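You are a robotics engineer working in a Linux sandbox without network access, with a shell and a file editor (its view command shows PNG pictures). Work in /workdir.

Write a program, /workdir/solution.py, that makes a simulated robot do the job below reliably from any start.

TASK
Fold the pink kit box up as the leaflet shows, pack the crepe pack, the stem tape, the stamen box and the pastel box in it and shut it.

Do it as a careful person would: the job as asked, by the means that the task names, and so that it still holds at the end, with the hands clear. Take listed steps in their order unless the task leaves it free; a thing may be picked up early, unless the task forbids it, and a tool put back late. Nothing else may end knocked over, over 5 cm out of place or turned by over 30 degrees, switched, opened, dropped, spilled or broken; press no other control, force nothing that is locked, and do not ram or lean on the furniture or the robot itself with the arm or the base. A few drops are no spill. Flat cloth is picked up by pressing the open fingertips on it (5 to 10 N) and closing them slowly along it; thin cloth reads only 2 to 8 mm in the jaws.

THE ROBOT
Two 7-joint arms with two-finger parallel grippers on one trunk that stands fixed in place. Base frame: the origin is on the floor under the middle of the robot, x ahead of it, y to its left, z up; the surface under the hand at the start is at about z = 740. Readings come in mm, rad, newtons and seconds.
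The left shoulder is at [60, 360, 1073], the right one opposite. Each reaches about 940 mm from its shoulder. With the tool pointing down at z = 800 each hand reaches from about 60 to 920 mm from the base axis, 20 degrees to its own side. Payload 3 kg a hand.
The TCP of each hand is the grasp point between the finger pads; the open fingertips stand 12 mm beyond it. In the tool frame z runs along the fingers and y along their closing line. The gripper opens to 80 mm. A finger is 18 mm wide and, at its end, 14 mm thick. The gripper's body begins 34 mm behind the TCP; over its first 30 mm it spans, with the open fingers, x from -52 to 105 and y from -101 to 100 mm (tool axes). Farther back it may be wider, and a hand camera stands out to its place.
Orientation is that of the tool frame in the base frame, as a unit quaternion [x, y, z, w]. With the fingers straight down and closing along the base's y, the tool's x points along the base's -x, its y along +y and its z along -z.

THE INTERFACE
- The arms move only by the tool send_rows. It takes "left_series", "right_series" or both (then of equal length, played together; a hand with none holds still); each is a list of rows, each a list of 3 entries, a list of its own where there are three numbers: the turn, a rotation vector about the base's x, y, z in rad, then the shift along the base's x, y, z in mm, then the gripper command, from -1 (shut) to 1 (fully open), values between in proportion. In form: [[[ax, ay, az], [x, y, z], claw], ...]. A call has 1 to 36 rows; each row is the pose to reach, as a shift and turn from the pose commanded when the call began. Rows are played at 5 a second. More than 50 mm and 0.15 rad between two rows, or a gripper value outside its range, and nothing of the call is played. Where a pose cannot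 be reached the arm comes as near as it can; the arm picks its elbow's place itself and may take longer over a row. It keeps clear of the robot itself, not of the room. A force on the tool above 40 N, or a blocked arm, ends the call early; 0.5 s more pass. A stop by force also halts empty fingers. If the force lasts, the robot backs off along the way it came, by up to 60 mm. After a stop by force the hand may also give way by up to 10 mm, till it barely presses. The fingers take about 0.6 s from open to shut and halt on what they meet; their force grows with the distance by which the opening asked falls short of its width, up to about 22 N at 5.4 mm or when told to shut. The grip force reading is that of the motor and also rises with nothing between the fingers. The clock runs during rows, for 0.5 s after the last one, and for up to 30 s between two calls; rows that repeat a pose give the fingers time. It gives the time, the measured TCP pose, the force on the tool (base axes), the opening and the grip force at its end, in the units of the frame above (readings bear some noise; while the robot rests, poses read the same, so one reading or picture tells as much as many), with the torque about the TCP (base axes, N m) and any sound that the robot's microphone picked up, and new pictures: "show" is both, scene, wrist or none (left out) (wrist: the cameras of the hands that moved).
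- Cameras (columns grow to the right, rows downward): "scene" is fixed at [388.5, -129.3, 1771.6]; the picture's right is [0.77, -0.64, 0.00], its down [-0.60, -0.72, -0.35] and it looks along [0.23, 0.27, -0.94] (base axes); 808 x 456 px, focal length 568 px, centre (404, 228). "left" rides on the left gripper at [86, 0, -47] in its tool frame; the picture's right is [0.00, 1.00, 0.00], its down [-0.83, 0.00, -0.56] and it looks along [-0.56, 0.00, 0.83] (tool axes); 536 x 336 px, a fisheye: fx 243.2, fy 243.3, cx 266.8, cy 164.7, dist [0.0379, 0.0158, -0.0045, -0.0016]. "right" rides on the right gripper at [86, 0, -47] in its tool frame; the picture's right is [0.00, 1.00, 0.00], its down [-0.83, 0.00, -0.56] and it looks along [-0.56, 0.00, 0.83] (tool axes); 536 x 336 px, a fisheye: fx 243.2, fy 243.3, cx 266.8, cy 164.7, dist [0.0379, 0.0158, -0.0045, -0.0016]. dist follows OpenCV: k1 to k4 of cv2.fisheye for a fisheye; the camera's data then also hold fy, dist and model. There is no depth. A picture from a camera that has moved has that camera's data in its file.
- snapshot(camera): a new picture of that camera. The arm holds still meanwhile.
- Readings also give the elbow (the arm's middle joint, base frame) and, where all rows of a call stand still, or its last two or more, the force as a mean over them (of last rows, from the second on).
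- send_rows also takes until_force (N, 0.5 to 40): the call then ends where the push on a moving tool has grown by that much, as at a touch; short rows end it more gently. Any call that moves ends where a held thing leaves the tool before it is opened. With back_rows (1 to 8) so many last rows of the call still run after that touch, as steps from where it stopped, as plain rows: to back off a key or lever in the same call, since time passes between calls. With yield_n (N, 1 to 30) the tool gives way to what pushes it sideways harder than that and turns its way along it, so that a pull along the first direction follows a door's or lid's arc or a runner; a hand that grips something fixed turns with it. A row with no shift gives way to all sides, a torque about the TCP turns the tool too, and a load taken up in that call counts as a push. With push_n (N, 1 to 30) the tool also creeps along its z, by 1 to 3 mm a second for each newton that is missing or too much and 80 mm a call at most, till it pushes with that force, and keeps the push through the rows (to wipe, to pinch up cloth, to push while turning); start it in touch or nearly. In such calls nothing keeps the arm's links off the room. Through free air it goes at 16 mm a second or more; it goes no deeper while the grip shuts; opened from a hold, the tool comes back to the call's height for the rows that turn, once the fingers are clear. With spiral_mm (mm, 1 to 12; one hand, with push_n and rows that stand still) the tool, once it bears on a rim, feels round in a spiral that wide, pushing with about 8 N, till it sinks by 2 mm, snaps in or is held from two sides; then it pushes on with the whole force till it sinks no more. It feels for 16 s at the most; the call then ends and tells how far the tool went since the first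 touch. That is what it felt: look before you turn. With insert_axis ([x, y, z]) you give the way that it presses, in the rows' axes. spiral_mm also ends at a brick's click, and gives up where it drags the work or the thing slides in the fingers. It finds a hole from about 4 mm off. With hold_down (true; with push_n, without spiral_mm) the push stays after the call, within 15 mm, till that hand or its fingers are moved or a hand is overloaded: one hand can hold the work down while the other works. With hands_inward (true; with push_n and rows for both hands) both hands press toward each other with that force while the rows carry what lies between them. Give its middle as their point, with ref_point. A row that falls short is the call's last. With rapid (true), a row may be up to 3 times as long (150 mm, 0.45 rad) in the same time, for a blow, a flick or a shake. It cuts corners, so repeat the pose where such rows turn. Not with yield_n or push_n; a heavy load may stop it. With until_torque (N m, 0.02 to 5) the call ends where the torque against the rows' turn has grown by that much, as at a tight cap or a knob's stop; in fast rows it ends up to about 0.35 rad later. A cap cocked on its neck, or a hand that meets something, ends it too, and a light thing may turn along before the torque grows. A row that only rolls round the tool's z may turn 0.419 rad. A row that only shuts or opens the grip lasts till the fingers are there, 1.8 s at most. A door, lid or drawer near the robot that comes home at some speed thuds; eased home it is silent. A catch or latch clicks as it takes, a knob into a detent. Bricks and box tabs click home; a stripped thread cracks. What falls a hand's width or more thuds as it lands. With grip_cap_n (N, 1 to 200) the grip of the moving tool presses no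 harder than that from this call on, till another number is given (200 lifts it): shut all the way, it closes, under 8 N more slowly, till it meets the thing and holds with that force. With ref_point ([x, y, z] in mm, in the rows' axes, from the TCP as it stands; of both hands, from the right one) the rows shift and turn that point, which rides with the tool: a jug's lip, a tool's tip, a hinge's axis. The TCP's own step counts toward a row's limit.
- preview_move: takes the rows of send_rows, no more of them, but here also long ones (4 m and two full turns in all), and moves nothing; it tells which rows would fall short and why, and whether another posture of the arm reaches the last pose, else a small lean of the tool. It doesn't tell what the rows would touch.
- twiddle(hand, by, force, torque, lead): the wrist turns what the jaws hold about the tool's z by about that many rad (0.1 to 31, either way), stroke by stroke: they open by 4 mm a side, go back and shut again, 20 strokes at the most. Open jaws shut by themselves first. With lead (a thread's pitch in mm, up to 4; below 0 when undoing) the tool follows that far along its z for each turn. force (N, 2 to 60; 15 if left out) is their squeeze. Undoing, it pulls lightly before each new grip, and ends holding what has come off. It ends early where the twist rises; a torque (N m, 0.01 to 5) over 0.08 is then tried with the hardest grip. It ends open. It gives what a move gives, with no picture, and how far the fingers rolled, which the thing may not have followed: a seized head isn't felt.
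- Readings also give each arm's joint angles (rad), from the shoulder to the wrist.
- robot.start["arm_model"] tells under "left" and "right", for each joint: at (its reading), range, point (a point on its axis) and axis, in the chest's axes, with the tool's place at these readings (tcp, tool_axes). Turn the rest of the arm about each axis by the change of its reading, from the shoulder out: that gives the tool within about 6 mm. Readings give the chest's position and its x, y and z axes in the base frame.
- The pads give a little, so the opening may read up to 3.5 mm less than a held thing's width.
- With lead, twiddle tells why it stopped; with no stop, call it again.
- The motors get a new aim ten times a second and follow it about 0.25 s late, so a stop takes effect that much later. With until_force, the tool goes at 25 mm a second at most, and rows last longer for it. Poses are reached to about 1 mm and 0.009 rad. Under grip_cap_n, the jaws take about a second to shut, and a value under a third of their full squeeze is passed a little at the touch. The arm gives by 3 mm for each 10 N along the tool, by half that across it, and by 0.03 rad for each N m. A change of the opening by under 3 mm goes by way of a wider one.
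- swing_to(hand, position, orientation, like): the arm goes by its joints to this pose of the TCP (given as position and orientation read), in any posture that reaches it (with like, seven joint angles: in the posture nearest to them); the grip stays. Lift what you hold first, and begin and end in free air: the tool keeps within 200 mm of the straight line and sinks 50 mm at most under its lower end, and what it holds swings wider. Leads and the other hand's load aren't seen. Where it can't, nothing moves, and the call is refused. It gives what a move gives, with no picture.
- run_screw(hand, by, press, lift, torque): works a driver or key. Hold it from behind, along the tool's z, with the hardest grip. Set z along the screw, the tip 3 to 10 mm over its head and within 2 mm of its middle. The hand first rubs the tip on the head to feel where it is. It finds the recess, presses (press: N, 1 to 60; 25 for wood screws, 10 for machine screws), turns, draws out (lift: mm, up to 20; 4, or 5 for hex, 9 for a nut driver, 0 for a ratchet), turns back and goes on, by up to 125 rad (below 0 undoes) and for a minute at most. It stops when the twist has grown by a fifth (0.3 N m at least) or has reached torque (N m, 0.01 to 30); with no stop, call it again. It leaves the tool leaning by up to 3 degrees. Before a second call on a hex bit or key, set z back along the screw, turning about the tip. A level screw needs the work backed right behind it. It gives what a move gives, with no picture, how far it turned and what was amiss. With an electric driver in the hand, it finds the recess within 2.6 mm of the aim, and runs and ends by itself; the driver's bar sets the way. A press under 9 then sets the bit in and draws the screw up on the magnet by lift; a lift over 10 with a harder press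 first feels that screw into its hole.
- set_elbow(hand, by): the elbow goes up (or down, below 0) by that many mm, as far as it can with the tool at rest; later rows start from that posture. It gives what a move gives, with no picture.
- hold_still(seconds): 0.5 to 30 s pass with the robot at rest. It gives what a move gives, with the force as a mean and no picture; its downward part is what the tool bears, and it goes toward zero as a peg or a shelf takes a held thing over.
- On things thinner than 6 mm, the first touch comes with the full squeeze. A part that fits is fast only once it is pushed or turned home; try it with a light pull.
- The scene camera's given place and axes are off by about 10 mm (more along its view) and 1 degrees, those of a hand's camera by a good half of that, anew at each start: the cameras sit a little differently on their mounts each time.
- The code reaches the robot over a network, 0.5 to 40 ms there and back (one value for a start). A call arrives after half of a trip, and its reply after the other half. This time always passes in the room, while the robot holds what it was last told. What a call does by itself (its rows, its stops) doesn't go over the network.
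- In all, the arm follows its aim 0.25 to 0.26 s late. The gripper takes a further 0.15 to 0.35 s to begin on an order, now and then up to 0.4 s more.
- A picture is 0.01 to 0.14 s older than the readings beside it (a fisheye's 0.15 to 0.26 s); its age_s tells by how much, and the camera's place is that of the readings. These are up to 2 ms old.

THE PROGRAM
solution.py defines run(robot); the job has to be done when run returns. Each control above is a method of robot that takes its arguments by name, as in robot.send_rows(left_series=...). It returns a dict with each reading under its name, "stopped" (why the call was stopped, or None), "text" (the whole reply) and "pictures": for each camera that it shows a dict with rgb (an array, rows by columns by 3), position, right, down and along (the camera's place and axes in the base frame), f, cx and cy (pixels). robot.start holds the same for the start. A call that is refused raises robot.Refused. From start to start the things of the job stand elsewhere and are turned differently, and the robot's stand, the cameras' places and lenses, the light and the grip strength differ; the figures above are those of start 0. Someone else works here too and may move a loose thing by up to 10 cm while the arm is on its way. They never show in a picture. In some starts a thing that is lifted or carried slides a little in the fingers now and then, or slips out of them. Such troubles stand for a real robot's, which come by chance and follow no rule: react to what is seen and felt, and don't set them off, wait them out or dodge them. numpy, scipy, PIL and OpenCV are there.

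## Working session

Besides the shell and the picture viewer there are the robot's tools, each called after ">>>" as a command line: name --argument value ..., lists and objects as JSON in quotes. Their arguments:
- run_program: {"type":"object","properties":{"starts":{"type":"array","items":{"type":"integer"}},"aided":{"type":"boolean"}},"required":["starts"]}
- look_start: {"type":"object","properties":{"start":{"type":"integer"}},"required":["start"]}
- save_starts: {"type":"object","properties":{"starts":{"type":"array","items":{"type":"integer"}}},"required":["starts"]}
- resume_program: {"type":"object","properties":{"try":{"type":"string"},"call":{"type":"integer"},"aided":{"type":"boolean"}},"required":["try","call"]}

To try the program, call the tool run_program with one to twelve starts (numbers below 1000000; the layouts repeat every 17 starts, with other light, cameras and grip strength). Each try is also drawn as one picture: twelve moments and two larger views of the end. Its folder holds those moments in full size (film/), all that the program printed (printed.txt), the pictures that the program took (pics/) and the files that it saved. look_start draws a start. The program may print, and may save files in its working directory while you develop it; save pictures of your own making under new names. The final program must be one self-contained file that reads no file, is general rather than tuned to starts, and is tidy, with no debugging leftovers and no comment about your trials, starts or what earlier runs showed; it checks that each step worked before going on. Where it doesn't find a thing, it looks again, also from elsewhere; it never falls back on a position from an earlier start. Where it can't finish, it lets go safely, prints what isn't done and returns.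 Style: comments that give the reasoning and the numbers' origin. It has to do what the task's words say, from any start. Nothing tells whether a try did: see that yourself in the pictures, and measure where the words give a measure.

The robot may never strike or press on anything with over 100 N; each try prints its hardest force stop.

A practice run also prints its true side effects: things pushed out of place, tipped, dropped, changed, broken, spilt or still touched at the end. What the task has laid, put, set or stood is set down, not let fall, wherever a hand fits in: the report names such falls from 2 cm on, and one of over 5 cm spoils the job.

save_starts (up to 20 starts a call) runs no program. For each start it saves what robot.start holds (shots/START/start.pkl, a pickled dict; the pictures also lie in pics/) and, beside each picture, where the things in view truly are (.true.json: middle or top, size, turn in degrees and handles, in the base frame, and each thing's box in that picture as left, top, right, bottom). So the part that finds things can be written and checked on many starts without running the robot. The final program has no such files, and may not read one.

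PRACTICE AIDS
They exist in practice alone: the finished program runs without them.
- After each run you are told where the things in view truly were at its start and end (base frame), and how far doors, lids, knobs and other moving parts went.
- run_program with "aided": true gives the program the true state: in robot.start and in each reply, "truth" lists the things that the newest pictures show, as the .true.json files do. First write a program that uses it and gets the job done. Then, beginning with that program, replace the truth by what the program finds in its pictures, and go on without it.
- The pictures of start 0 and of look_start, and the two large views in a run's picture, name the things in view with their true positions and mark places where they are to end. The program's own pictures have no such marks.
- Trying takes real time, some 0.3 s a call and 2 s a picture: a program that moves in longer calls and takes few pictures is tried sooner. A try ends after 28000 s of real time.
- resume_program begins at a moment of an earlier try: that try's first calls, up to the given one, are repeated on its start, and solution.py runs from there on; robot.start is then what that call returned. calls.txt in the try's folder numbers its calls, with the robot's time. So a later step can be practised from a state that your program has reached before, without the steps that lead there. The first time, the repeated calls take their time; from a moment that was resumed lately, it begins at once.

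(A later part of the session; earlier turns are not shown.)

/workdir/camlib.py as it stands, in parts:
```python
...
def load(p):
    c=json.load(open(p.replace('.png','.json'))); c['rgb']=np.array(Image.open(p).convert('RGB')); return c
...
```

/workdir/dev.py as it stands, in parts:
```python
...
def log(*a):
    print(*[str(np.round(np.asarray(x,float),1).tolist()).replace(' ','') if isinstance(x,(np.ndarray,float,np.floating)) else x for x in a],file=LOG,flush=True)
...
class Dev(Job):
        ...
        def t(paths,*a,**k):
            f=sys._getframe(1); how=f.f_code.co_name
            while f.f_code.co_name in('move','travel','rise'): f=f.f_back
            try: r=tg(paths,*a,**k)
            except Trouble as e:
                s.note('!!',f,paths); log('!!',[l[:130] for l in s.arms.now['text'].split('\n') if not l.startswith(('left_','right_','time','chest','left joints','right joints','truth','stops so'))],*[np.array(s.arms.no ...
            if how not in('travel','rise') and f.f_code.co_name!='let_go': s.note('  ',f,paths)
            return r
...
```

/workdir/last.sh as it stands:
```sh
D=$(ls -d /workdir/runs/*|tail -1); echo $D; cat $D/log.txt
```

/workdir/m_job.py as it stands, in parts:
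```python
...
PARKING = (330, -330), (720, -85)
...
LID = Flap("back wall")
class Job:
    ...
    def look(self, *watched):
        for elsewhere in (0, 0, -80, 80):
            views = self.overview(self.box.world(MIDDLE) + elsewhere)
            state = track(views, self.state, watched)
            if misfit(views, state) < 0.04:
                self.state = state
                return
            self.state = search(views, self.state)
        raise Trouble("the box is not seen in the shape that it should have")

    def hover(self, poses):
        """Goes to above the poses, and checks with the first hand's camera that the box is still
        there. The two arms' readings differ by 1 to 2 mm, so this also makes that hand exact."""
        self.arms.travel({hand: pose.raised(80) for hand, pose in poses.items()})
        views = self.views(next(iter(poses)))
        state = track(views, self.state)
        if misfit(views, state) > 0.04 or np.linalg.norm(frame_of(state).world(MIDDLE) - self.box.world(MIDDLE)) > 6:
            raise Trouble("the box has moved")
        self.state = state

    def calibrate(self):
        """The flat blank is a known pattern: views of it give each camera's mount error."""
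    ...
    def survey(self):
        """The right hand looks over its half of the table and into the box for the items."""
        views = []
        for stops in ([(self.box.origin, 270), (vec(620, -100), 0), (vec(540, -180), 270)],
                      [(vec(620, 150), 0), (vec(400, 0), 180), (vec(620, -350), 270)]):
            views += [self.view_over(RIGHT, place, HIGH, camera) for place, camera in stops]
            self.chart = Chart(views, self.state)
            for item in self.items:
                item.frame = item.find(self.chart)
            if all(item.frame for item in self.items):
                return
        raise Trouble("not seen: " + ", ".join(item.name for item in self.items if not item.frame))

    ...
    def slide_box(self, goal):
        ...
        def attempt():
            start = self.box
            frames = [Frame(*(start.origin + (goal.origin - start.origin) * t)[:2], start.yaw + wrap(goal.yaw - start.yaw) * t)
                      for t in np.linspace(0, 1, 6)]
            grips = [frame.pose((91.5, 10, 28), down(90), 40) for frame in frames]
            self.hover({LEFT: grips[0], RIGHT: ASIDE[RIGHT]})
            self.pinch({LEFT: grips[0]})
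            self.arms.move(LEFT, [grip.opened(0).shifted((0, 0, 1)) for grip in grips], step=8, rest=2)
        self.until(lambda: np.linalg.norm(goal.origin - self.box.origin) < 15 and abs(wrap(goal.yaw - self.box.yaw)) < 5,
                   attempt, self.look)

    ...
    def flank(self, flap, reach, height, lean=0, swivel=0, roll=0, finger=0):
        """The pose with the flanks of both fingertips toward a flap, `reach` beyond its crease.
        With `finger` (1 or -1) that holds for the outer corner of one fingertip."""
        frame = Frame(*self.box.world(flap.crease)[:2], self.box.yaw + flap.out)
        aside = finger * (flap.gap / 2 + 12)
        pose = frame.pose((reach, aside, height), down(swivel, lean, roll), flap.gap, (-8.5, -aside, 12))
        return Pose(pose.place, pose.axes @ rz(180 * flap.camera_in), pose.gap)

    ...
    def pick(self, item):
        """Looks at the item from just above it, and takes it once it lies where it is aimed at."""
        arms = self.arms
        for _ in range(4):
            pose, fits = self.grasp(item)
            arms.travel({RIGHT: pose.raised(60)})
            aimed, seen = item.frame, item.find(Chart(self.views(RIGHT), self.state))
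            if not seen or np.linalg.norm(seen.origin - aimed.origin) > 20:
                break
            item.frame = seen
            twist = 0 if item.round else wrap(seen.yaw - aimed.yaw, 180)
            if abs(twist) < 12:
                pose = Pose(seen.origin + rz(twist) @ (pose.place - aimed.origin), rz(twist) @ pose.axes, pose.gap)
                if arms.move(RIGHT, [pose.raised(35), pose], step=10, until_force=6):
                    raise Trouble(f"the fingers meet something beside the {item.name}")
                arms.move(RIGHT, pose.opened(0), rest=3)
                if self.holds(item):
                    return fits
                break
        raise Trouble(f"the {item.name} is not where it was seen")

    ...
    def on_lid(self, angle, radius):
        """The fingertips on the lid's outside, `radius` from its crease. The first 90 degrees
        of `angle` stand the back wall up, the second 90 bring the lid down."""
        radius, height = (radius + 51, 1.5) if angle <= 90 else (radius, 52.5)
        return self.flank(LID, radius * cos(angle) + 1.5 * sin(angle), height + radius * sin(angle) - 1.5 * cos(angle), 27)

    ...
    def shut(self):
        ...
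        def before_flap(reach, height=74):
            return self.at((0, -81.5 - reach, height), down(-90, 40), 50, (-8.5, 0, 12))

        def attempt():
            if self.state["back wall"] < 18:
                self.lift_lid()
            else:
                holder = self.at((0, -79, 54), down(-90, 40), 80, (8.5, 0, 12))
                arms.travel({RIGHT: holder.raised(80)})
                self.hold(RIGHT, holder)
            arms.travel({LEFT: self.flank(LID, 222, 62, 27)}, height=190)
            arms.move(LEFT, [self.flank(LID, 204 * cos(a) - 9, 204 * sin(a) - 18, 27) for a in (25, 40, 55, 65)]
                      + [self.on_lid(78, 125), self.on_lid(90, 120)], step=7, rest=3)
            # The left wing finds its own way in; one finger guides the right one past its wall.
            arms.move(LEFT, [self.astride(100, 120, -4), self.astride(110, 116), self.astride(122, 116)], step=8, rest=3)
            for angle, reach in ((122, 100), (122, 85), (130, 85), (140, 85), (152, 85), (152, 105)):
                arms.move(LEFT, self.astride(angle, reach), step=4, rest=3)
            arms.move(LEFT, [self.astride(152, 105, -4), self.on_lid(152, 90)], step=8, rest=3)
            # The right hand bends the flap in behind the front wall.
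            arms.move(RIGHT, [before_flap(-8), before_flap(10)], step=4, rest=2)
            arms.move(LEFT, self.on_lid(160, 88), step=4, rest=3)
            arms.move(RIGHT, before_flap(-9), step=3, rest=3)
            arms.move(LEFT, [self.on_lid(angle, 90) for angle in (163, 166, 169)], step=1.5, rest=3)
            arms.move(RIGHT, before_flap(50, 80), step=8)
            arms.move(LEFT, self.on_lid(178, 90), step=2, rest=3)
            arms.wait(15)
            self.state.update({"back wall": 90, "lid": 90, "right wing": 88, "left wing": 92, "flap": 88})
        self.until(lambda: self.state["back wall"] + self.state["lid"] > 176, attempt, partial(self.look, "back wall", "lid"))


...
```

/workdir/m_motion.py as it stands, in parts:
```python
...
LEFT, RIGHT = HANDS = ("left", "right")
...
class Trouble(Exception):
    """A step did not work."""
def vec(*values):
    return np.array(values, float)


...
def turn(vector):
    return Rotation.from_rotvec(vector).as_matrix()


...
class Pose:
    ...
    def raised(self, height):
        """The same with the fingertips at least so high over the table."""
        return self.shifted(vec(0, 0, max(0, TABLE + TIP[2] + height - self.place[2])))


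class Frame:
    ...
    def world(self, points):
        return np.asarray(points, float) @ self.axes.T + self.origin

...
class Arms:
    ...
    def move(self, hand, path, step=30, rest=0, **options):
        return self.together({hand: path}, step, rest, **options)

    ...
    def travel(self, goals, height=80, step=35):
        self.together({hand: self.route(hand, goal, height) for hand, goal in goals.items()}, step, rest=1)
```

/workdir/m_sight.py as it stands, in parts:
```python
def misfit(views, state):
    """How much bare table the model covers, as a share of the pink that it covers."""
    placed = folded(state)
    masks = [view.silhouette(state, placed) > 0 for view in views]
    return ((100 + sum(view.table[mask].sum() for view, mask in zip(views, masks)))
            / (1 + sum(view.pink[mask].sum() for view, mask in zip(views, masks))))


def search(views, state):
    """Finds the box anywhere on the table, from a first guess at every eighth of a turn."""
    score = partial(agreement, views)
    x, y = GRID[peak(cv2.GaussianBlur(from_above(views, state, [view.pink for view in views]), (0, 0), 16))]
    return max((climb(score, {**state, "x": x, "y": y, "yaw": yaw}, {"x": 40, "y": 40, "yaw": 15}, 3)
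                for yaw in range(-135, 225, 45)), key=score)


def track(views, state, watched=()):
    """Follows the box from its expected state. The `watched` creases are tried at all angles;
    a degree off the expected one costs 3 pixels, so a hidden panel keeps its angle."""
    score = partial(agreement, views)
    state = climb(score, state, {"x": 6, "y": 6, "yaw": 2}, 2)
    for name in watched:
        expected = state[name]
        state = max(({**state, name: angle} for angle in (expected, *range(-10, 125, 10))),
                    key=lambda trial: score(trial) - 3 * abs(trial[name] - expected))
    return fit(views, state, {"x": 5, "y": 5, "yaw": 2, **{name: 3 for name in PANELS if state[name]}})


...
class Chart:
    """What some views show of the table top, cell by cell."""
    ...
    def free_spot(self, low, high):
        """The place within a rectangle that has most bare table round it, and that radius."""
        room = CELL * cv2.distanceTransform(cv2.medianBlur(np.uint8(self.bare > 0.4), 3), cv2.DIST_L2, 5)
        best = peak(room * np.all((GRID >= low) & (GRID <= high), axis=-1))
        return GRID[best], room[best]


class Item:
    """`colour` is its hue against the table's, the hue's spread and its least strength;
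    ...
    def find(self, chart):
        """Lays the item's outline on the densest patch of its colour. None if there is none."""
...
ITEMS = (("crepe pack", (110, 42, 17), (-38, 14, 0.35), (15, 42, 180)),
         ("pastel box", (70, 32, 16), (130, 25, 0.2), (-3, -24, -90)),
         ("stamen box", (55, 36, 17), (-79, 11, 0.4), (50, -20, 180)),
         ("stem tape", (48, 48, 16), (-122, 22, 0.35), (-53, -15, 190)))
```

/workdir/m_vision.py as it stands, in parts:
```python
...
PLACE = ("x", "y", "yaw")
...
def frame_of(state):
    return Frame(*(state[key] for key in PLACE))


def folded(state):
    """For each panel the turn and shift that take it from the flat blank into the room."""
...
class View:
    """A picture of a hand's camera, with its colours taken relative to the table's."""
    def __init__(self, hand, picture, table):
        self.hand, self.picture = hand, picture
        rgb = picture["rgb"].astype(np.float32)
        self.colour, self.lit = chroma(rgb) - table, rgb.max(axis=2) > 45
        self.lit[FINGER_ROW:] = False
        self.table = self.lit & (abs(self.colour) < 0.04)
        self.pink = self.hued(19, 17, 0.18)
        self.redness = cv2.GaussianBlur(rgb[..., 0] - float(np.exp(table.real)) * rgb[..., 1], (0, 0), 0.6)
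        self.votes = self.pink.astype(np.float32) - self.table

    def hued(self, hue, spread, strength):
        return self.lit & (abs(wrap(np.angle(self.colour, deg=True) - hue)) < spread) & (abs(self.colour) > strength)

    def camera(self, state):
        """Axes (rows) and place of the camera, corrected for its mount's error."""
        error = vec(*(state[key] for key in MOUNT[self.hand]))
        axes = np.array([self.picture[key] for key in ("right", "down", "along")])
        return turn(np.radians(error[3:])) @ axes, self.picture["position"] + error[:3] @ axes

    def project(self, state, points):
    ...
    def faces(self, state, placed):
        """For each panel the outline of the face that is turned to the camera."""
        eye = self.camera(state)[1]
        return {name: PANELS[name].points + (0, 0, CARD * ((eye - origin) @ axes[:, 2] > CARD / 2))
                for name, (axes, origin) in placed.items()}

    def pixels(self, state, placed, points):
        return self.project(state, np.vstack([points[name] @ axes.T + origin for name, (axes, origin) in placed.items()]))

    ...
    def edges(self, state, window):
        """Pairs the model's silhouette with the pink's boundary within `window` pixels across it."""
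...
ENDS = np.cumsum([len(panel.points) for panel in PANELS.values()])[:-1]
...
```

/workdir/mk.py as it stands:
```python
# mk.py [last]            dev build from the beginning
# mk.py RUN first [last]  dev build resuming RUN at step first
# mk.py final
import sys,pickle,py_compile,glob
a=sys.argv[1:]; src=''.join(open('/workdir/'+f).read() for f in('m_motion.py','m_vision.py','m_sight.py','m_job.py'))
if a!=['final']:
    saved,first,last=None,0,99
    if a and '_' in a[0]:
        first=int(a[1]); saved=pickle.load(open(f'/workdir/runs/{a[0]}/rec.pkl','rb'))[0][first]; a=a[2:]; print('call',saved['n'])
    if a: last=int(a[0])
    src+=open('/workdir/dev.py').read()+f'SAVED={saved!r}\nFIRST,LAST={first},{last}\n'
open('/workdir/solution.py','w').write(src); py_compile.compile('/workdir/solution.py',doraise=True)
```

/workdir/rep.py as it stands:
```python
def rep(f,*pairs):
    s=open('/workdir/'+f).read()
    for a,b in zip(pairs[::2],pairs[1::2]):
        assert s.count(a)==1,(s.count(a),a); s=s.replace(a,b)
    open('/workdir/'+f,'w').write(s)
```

View /workdir/runs/040_start2/film.png

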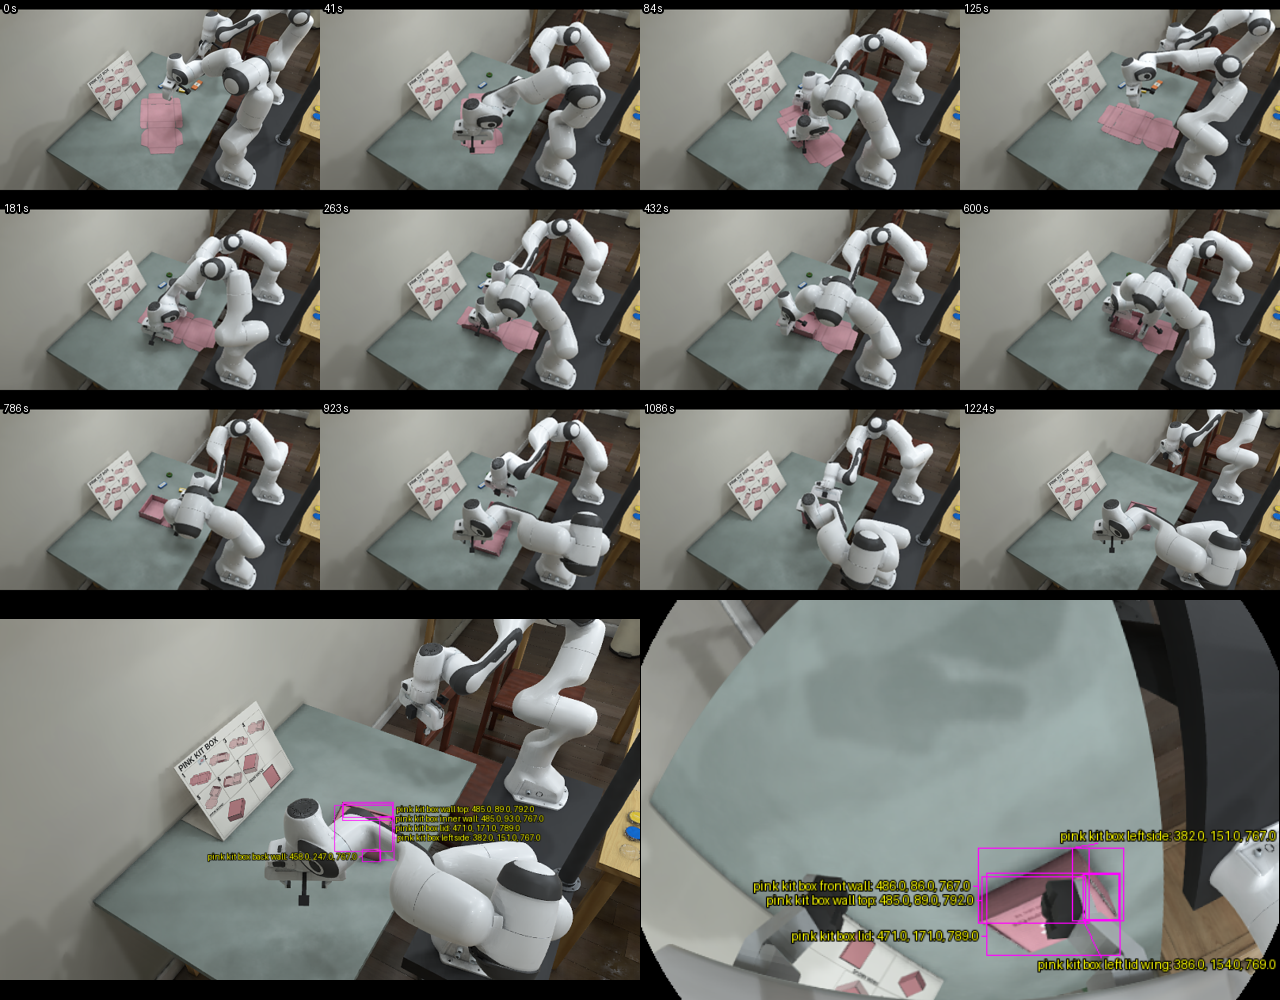

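```bash
cd /workdir; sh last.sh | grep '^  ' | awk '$1>305 && $1<345 && !/hold|feel/ || $1>426 && $1<490|| $1>499' | cut -c1-135
```

```text
   312 pry:799 L [146.2,225.0,2.8] F [0.1,0.1,0.0] g36.1 640 200 742 95 0 | 
   313 pry:801 L [144.7,225.8,2.1] F [-0.3,0.0,0.0] g36.1 640 200 742 95 0 | 
   314 pry:804 L [139.6,225.5,1.6] F [6.4,0.1,0.1] g35.8 640 200 742 95 0 | 
   315 pry:812 L [139.4,225.7,4.1] F [8.6,1.4,-2.1] g35.9 640 200 742 95 0 | rw=8 
   316 pry:813 L [139.8,223.7,5.1] F [8.9,0.0,-0.9] g36.0 640 199 742 95 0 | rw=2 
   317 pry:814 L [122.8,225.6,26.6] F [0.2,0.3,0.4] g36.0 640 198 742 95 0 | rw=4 
   333 pry:799 L [145.5,226.4,3.2] F [-0.3,0.2,0.0] g36.1 640 198 742 95 0 | 
   334 pry:801 L [144.7,226.3,1.5] F [-0.2,0.2,0.4] g36.1 640 198 742 95 0 | 
   335 pry:804 L [142.0,225.6,0.6] F [10.8,2.6,1.4] g36.6 640 198 742 95 0 | rw=3 
   336 pry:812 L [140.4,225.6,3.9] F [11.4,3.1,1.5] g36.6 640 198 742 95 0 | rw=11 
   337 pry:813 L [140.3,224.0,4.3] F [8.6,0.5,0.0] g35.8 640 197 742 95 0 | rw=12 
   338 pry:814 L [124.0,224.3,27.0] F [4.2,-1.4,-0.2] g36.2 640 197 742 95 0 | rw=53 
   339 pry:818 L [146.3,224.3,29.7] F [-0.1,-0.1,-0.3] g36.2 640 197 742 95 0 | rw=24 
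   340 attempt:832 L [91.3,224.9,32.8] F [3.4,0.7,0.4] g36.2 640 197 742 95 0 | rw=101 
   342 attempt:834 L [144.9,224.7,35.8] F [-0.2,-0.9,0.2] g36.2 640 198 742 95 0 | rw=60 
   428 pick:936 R [-26.6,-355.2,9.6] F [0.0,0.0,0.3] g66.0 471 169 742 10 0 | 
   429 pick:938 R [-26.7,-355.2,9.6] F [0.1,-0.1,0.1] g41.2 471 169 742 10 0 | 
   431 set_down:950 R [15.4,42.3,12.4] F [0.1,-0.2,1.1] g41.2 471 169 741 10 0 | stopped in row 18 (right hand): the force on the t
   446 pick:936 R [219.0,-260.5,8.1] F [-0.2,0.1,-0.9] g56.0 471 169 741 10 0 | 
   447 pick:938 R [218.9,-260.4,8.0] F [0.0,0.1,0.0] g31.5 471 169 741 10 0 | 
   449 set_down:950 R [-3.2,-23.7,11.0] F [-0.5,-0.5,0.2] g31.5 471 169 741 10 0 | stopped in row 18 (right hand): the force on the t
   464 pick:936 R [57.0,-259.3,7.9] F [-0.0,-0.1,-0.7] g59.8 471 169 741 10 0 | 
   465 pick:938 R [56.9,-259.3,8.0] F [-0.1,0.1,0.1] g34.6 471 169 741 10 0 | 
   467 set_down:950 R [50.4,-20.4,11.0] F [0.2,-0.2,0.3] g34.6 471 169 741 10 0 | stopped in row 18 (right hand): the force on the t
   482 pick:936 R [206.5,-395.7,8.5] F [-0.6,-0.1,0.4] g71.3 471 169 741 10 0 | 
   483 pick:938 R [206.4,-395.7,8.3] F [0.2,-0.2,0.1] g43.7 471 169 741 10 0 | 
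   485 set_down:950 R [-53.1,-14.9,11.0] F [1.1,0.4,0.0] g43.7 471 169 741 10 0 | stopped in row 18 (right hand): the force on the t
   500 hold:754 R [-2.3,-70.7,69.6] F [-0.3,0.4,0.4] g80.2 471 169 741 10 0 | 
   501 hold:755 R [-0.9,-71.4,59.8] F [-2.1,-0.9,11.6] g80.1 471 169 741 10 0 | fw=90 iw=88 wt=91 
   502 hold:757 R [-0.9,-70.8,59.3] F [-0.6,-1.2,20.7] g80.1 471 169 741 10 0 | iw=85 wt=94 
   503 pinch:843 L [86.9,230.1,27.1] F [-0.1,-0.2,-0.3] g75.9 471 169 741 10 0 | 
   504 pinch:844 L [86.9,230.5,27.7] F [1.4,0.1,1.8] g2.6 471 169 741 10 0 | rw=90 
   505 lift_lid:998 L [87.2,108.9,151.5] F [0.5,2.0,-0.1] g2.6 471 170 743 10 1 | l=6 rw=89 wt=95 
   507 lift_lid:1000 L [86.0,179.3,119.1] F [0.5,-1.8,-1.3] g2.6 471 170 743 11 1 | iw=84 l=3 rw=90 
   508 lift_lid:1001 L [85.9,180.2,119.1] F [0.2,-0.8,-0.4] g75.9 471 170 741 11 0 | rw=60 l=0 
   509 lift_lid:1002 L [87.0,169.1,152.7] F [-0.0,-0.6,-1.2] g75.9 471 170 741 11 0 | 
   512 attempt:1018 L [0.3,91.0,168.2] F [-0.0,0.9,0.1] g49.8 471 170 742 10 0 | f=80 l=8 rw=59 
   513 attempt:1021 L [83.6,13.1,138.5] F [0.7,1.1,0.3] g72.7 471 170 743 10 1 | f=79 l=32 
   514 attempt:1023 L [76.4,13.5,137.9] F [0.9,0.5,0.9] g58.9 471 170 742 10 0 | rw=69 
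   515 attempt:1023 L [69.6,14.0,138.8] F [3.4,0.4,0.4] g47.2 471 170 742 10 0 | l=34 rw=96 
   516 attempt:1023 L [69.3,2.1,128.2] F [3.2,1.2,0.3] g47.5 471 170 742 10 1 | l=41 rw=95 
   517 attempt:1023 L [69.3,-10.7,113.4] F [2.4,1.5,0.1] g47.6 471 170 742 10 1 | l=49 rw=92 
   518 attempt:1023 L [69.6,-20.6,93.1] F [2.3,1.4,0.8] g47.6 471 170 742 10 0 | l=61 
   519 attempt:1023 L [78.4,-21.1,93.1] F [-0.5,0.4,1.0] g63.6 471 170 742 10 0 | rw=88 
   520 attempt:1024 L [0.8,10.2,91.5] F [-0.4,0.7,0.8] g49.7 471 170 741 10 0 | bw=90 l=62 
   521 attempt:1026 R [-0.4,-98.0,69.3] F [0.1,0.3,0.1] g49.7 473 169 742 10 0 | 
   522 attempt:1027 L [1.0,6.6,78.8] F [0.1,-0.8,2.7] g50.1 473 168 741 10 0 | l=72 
   523 attempt:1028 R [-1.1,-80.2,68.9] F [-0.5,-1.0,-0.6] g49.7 473 168 741 10 0 | f=93 l=73 
   540 hold:754 R [0.9,-71.8,70.3] F [-0.0,-0.2,0.6] g79.5 473 167 742 10 0 | bw=78 f=80 lbe=89 l=57 rbe=89 rw=87 
   541 hold:755 R [1.2,-71.6,59.1] F [-2.7,-1.4,11.6] g79.6 473 167 741 10 0 | 
   542 hold:757 R [1.2,-71.6,59.0] F [-1.7,-1.1,20.7] g79.6 473 167 741 10 0 | 
   545 attempt:1018 L [0.7,91.5,167.7] F [-0.2,-0.4,-0.1] g49.9 474 167 741 10 0 | l=55 rw=86 
   546 attempt:1021 L [83.4,12.5,138.1] F [0.0,-0.1,-0.1] g72.9 474 167 741 10 0 | 
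   547 attempt:1023 L [75.5,13.1,139.0] F [0.1,0.3,0.1] g58.8 474 167 741 10 0 | 
   548 attempt:1023 L [70.3,14.9,139.0] F [4.6,0.6,0.3] g47.8 473 167 741 10 0 | l=56 rw=95 
   549 attempt:1023 L [69.8,2.1,128.8] F [2.7,0.1,0.1] g47.2 473 167 741 10 0 | l=57 rw=93 
   550 attempt:1023 L [68.8,-10.2,114.5] F [0.9,0.9,5.1] g47.7 473 167 741 10 0 | l=58 rbe=112 rs=92 rw=92 
   551 attempt:1023 L [68.8,-20.6,93.4] F [3.4,-0.1,0.8] g47.7 473 167 741 10 0 | l=66 rbe=90 rw=93 
   552 attempt:1023 L [77.6,-20.7,92.9] F [0.5,0.4,0.6] g63.8 473 167 741 10 0 | rbe=89 rs=91 rw=89 
   553 attempt:1024 L [0.5,11.4,92.3] F [-0.1,0.2,0.4] g49.9 473 167 741 10 0 | bw=86 l=67 rw=88 
   554 attempt:1026 R [0.5,-97.6,68.0] F [-0.3,0.2,0.2] g49.7 472 166 742 9 0 | l=66 
   555 attempt:1027 L [0.4,7.9,80.1] F [-0.2,-0.5,1.4] g49.9 472 166 742 9 0 | l=76 
   556 attempt:1028 R [0.7,-78.4,68.0] F [0.1,-1.2,-0.1] g49.7 472 167 742 9 0 | f=92 
   557 attempt:1029 L [0.4,2.7,69.8] F [-0.9,3.3,7.4] g49.6 472 167 741 10 0 | bw=89 f=95 l=82 
   558 attempt:1030 R [0.8,-138.3,73.8] F [-0.4,0.1,-0.1] g49.7 472 167 742 10 0 | f=94 l=83 rs=90 
   559 attempt:1031 L [0.9,-0.2,55.0] F [-0.3,0.7,8.8] g49.5 472 166 741 10 0 | bw=90 f=88 l=92 rbe=90 
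```

```bash
cd /workdir; cat > vt.py <<'E'
import pickle,time,sys,glob,json
from PIL import Image
exec(''.join(open('/workdir/'+f).read() for f in('m_motion.py','m_vision.py','m_sight.py','m_job.py')))
class Run:
    def __init__(s,name):
        s.d='/workdir/runs/'+name; s.marks,s.rec,s.table=pickle.load(open(s.d+'/rec.pkl','rb'))
        s.pics=[(f,json.load(open(f))) for f in sorted(glob.glob(s.d+'/pics/*t.json'))]
    def get(s,n,name=None):
        r=[r for r in s.rec if r[1][-1][1]==n and (name is None or r[3]==name)][0]; vs=[]
        for h,k,pos in r[1]:
            c=[(f,j) for f,j in s.pics if h in f[-11:] and np.allclose(j['position'],pos,atol=.06)]
            same=sorted({v[1] for q in s.rec for v in q[1] if v[0]==h and np.allclose(v[2],pos,atol=.06)})
            f,j=c[min(len(c)-1,same.index(k))]
            vs.append(View(h,{**j,'rgb':np.array(Image.open(f[:-4]+'png').convert('RGB'))},s.table[h]))
        return (vs,*r[2:])
def overlay(v,s,sc=1):
    im=cv2.resize(v.picture['rgb'],None,fx=sc,fy=sc,interpolation=cv2.INTER_CUBIC); pl=folded(s)
    for o in np.split(v.pixels(s,pl,v.faces(s,pl)),ENDS): cv2.polylines(im,[np.round(((o+.5)*sc-.5)*8).astype(np.int32)],True,(255,255,0),1,cv2.LINE_AA,3)
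    for p in v.edges(s,3)[1]: cv2.circle(im,tuple(np.round(((p+.5)*sc-.5)).astype(int).tolist()),1,(0,0,255),-1)
    return im
def item_overlay(v,s,it,place,sc=3,r=60):
    st={**s,**dict(zip(PLACE,place))}; px=v.project(st,frame_of(st).world(it.corners)); c=px.mean(0).astype(int)
    im=v.picture['rgb'].copy(); m=v.hued(*it.colour); im[m&(np.indices(m.shape).sum(0)%2==0)]=(255,0,255)
    im=cv2.resize(im,None,fx=sc,fy=sc,interpolation=cv2.INTER_NEAREST)
    cv2.polylines(im,[np.round(((cv2.convexHull(px.astype(np.float32))+.5)*sc-.5)*8).astype(np.int32)],True,(255,255,0),1,cv2.LINE_AA,3)
    return cv2.getRectSubPix(im,(2*r*sc,2*r*sc),(float(c[0]*sc),float(c[1]*sc)))
def grid(ims,c,f='/workdir/v/a.png'):
    ims=list(ims)+[ims[0]*0]*(-len(ims)%c); Image.fromarray(np.vstack([np.hstack(ims[i:i+c]) for i in range(0,len(ims),c)])).save(f)
def show(s,keys): return ' '.join('%.2f'%s[k] for k in keys)
IT={i[0]:Item(*i) for i in ITEMS}
E
python -c "
from vt import *
R=Run('040_start2'); ims=[]
for n in (305,351):
    vs,s0,a,s1,T=R.get(n); ims+=[overlay(vs[0],s0,2)[130:500,200:880],overlay(vs[0],s1,2)[130:500,200:880]]
grid(ims,2); ims=[]
for n in (427,445,463,481):
    vs,s0,nm,pl,T=R.get(n); ims.append(item_overlay(vs[0],s0,IT[nm],pl,2,90))
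grid(ims,4,'v/b.png')
"
```

```text
(no output)
```

View /workdir/v/a.png

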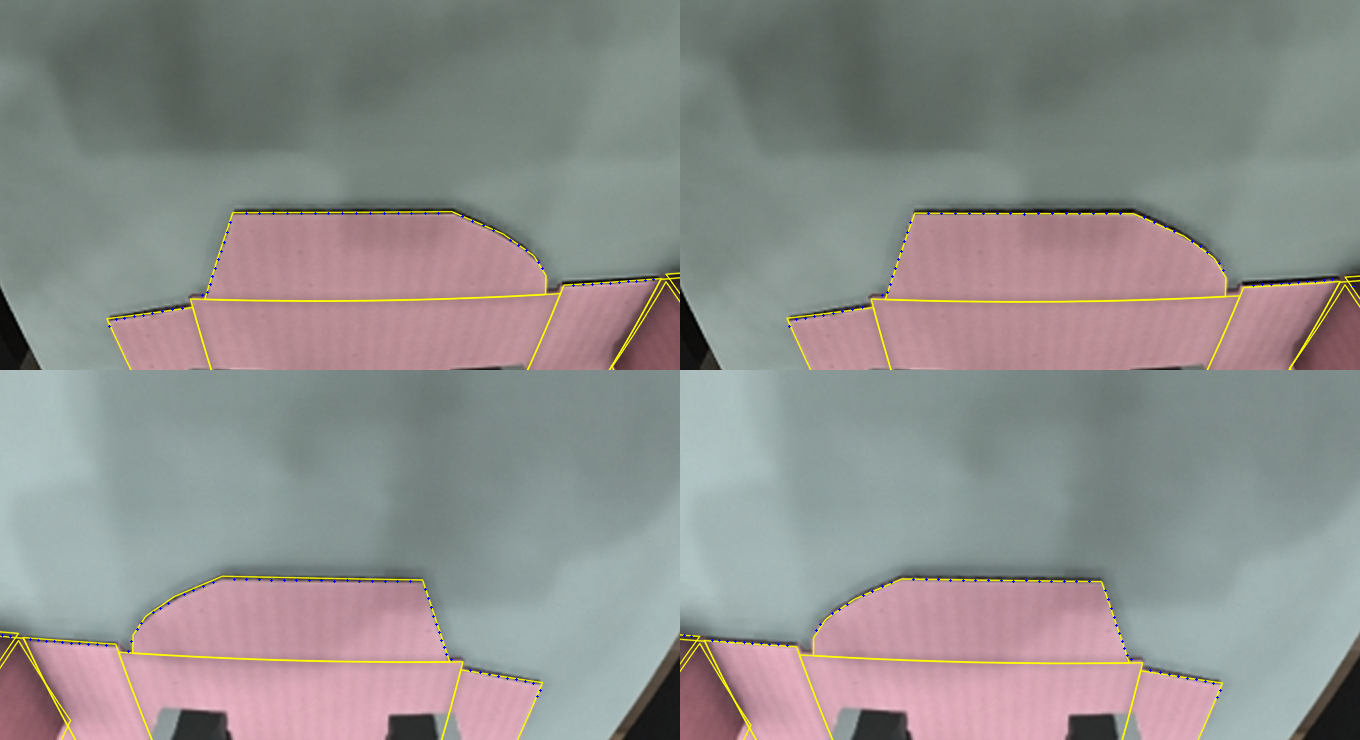

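View /workdir/v/b.png

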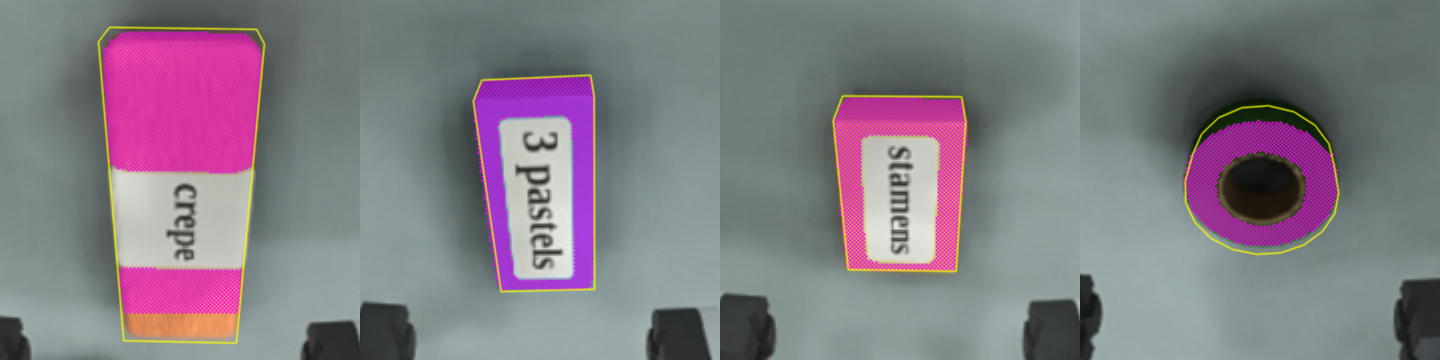

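```bash
cd /workdir; python - <<'E'
from rep import rep
rep('m_vision.py',"rgb.max(axis=2) > 45","rgb.max(axis=2) > 24")
rep('m_sight.py','''def search(views, state):
    """Finds the box anywhere on the table, from a first guess at every eighth of a turn."""''','''def search(views, state, turns):
    """Finds the box anywhere on the table, from first guesses that are turned by `turns`."""''',
'''"yaw": yaw}, {"x": 40, "y": 40, "yaw": 15}, 3)
                for yaw in range(-135, 225, 45)), key=score)''','''"yaw": state["yaw"] + by}, {"x": 40, "y": 40, "yaw": 15}, 3)
                for by in turns), key=score)''',"range(-10, 125, 10)","range(-10, 105, 10)")
rep('m_job.py','''            self.state = search(views, self.state)
        raise Trouble("the box is not seen in''','''            self.state = search(views, self.state, (0, -45, 45))
        raise Trouble("the box is not seen in''',
"self.state = search(views, self.state)\n            if misfit","self.state = search(views, self.state, range(-135, 225, 45))\n            if misfit",
'''camera that the box is still
        there. The two arms' readings differ by 1 to 2 mm, so this also makes that hand exact."""''','''camera that the box is still there."""''',
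'''> 6:
            raise Trouble("the box has moved")
        self.state = state
''','''> 8:
            raise Trouble("the box has moved")
''',
'''for grip in grips], step=8, rest=2)
''','''for grip in grips], step=8, rest=2)
            self.state.update(zip(PLACE, (*goal.origin[:2], goal.yaw)))
''',
"pose.raised(60)","pose.raised(80)",
'''            arms.move(RIGHT, before_flap(-9), step=3, rest=3)
            arms.move(LEFT, [self.on_lid(angle, 90) for angle in (163, 166, 169)], step=1.5, rest=3)
            arms.move(RIGHT, before_flap(50, 80), step=8)
            arms.move(LEFT, self.on_lid(178, 90), step=2, rest=3)
''','''            arms.move(RIGHT, before_flap(-13, 72), step=3, rest=3)
            if arms.move(LEFT, self.on_lid(167, 90), step=1.5, rest=3, until_force=15):
                raise Trouble("the flap does not go in")
            arms.move(RIGHT, before_flap(50, 80), step=8)
            arms.move(LEFT, self.on_lid(177, 90), step=2, rest=3, until_force=15)
''',
'partial(self.look, "back wall", "lid")','partial(self.look, "lid", "back wall", "lid")')
E
python -c "
from vt import *
R=Run('040_start2'); ims=[]
for n in (323,373,415,566):
    vs,s0,a,s1,T=R.get(n); s=track(vs,s0,*a); print(show(s,PLACE),show(s1,PLACE),misfit(vs,s))
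vs,s0,a,s1,T=R.get(530); s=track(vs,s0,('lid','back wall','lid')); print(show(s,PLACE+('back wall','lid')),misfit(vs,s)); ims=[overlay(v,s) for v in vs]
s0.update({'back wall':90,'lid':90,'right wing':88}); s=track(vs,s0,('lid','back wall','lid')); print(show(s,PLACE+('back wall','lid')),misfit(vs,s))
vs,s0,a,s1,T=R.get(566); ims+=[overlay(v,s1) for v in vs]
vs,s0,nm,pl,T=R.get(481); print(IT[nm].find(Chart(vs,s0)).origin,T[nm]['centre'])
vs,s0,nm,pl,T=R.get(424); c=Chart(vs,s0); print([np.round(i.find(c).origin[:2]-T[n]['centre'][:2],1) for n,i in IT.items()],c.free_spot(*PARKING))
ims+=[v.picture['rgb'] for v in vs]+[cv2.resize(np.uint8(np.dstack([c.bare,c.bare,c.top])*255),(536,336))]
grid(ims,3)
"
```

```text
640.36 199.25 94.90 640.37 199.17 94.88 0.001470545412189511
640.46 199.79 94.93 640.46 199.60 94.88 0.0015503875968992248
471.94 170.35 10.51 471.94 170.35 10.51 0.0015687127236580518
472.86 167.25 10.06 472.90 167.27 10.04 0.0032185387833923397
474.34 168.91 10.58 56.79 82.09 0.05761368246933616
474.11 168.46 10.66 79.13 55.44 0.003112697976746315
[ 750.625 -180.375  740.   ] [750.0, -182.0, 748.0]
[array([2.2, 0.4]), array([1.6, 1.2]), array([1.4, 1.5]), array([1.8, 2. ])] (array([ 370., -155.]), np.float32(120.0))
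```

View /workdir/v/a.png

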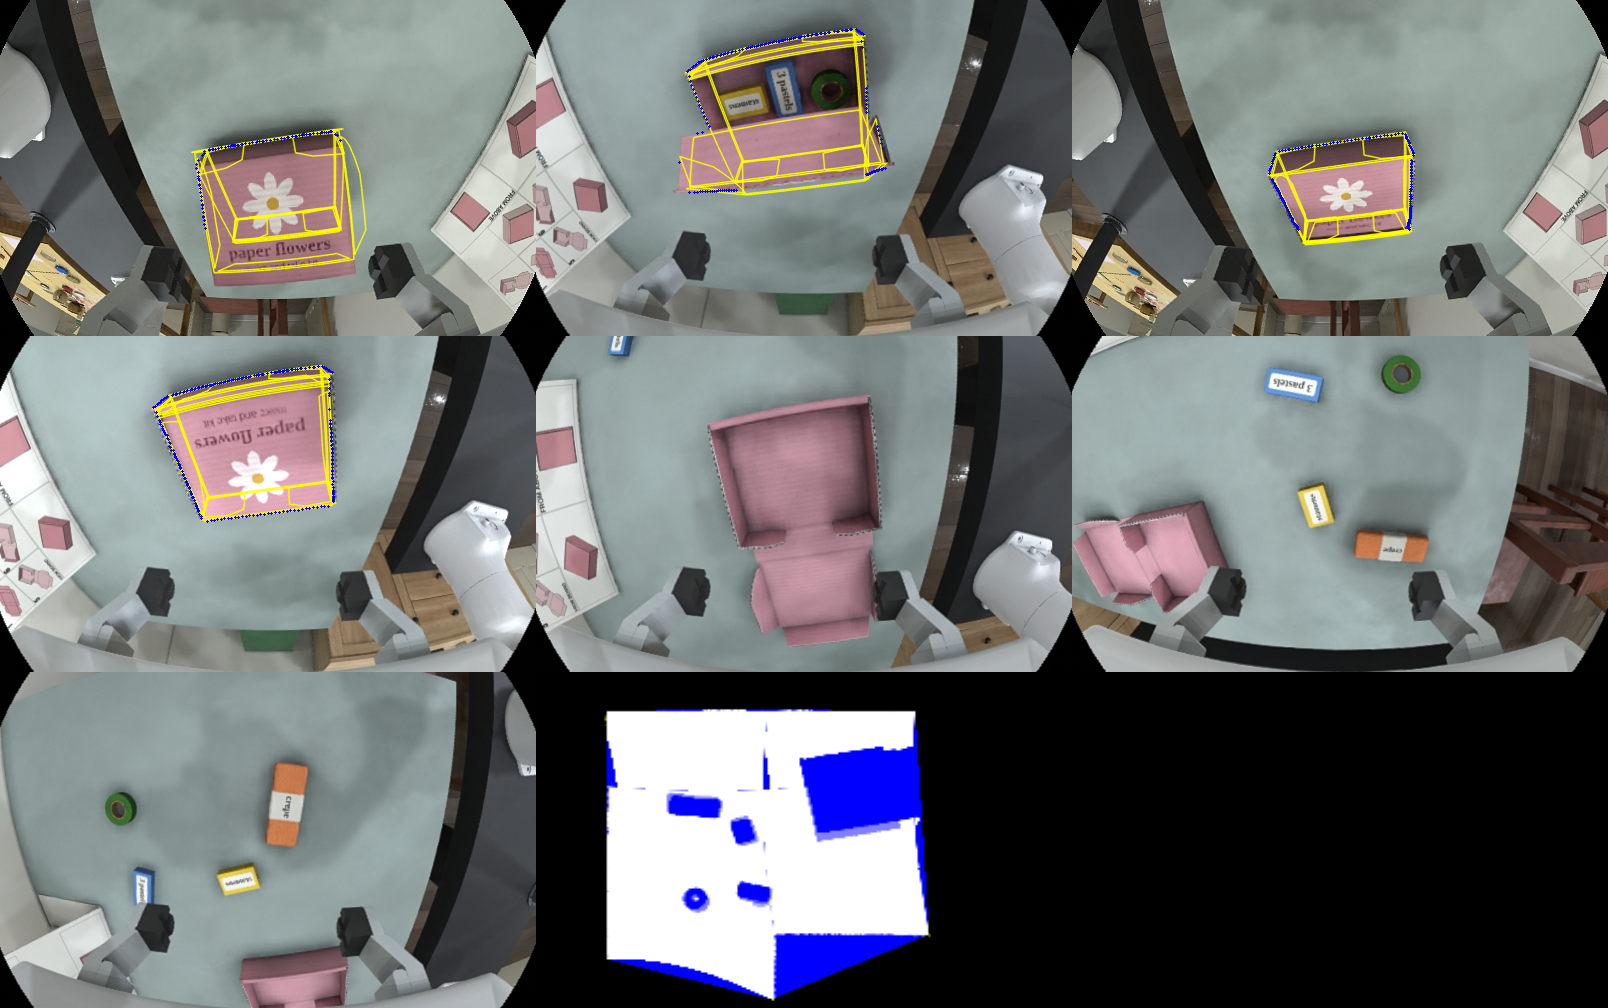

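```bash
cd /workdir; python - <<'E'
from rep import rep
u='''            self.state.update({"back wall": 90, "lid": 90, "right wing": 88, "left wing": 92, "flap": 88})
'''
rep('m_job.py',u,'',"            arms.travel({LEFT: self.flank(LID, 222",u+"            arms.travel({LEFT: self.flank(LID, 222","vec(540, -180)","vec(540, -140)")
E
python mk.py
cat > tr.sh <<'E'
# troubles of runs with prefix $1
for d in /workdir/runs/$1*; do echo "== $(basename $d) $(grep '^##' $d/log.txt | tail -1)"; awk '/^## /{s=$2} /^!! (attempt|[0-9])/{print s": "$0}' $d/log.txt | cut -c1-${2:-125}; done
E
```

```text
(no output)
```

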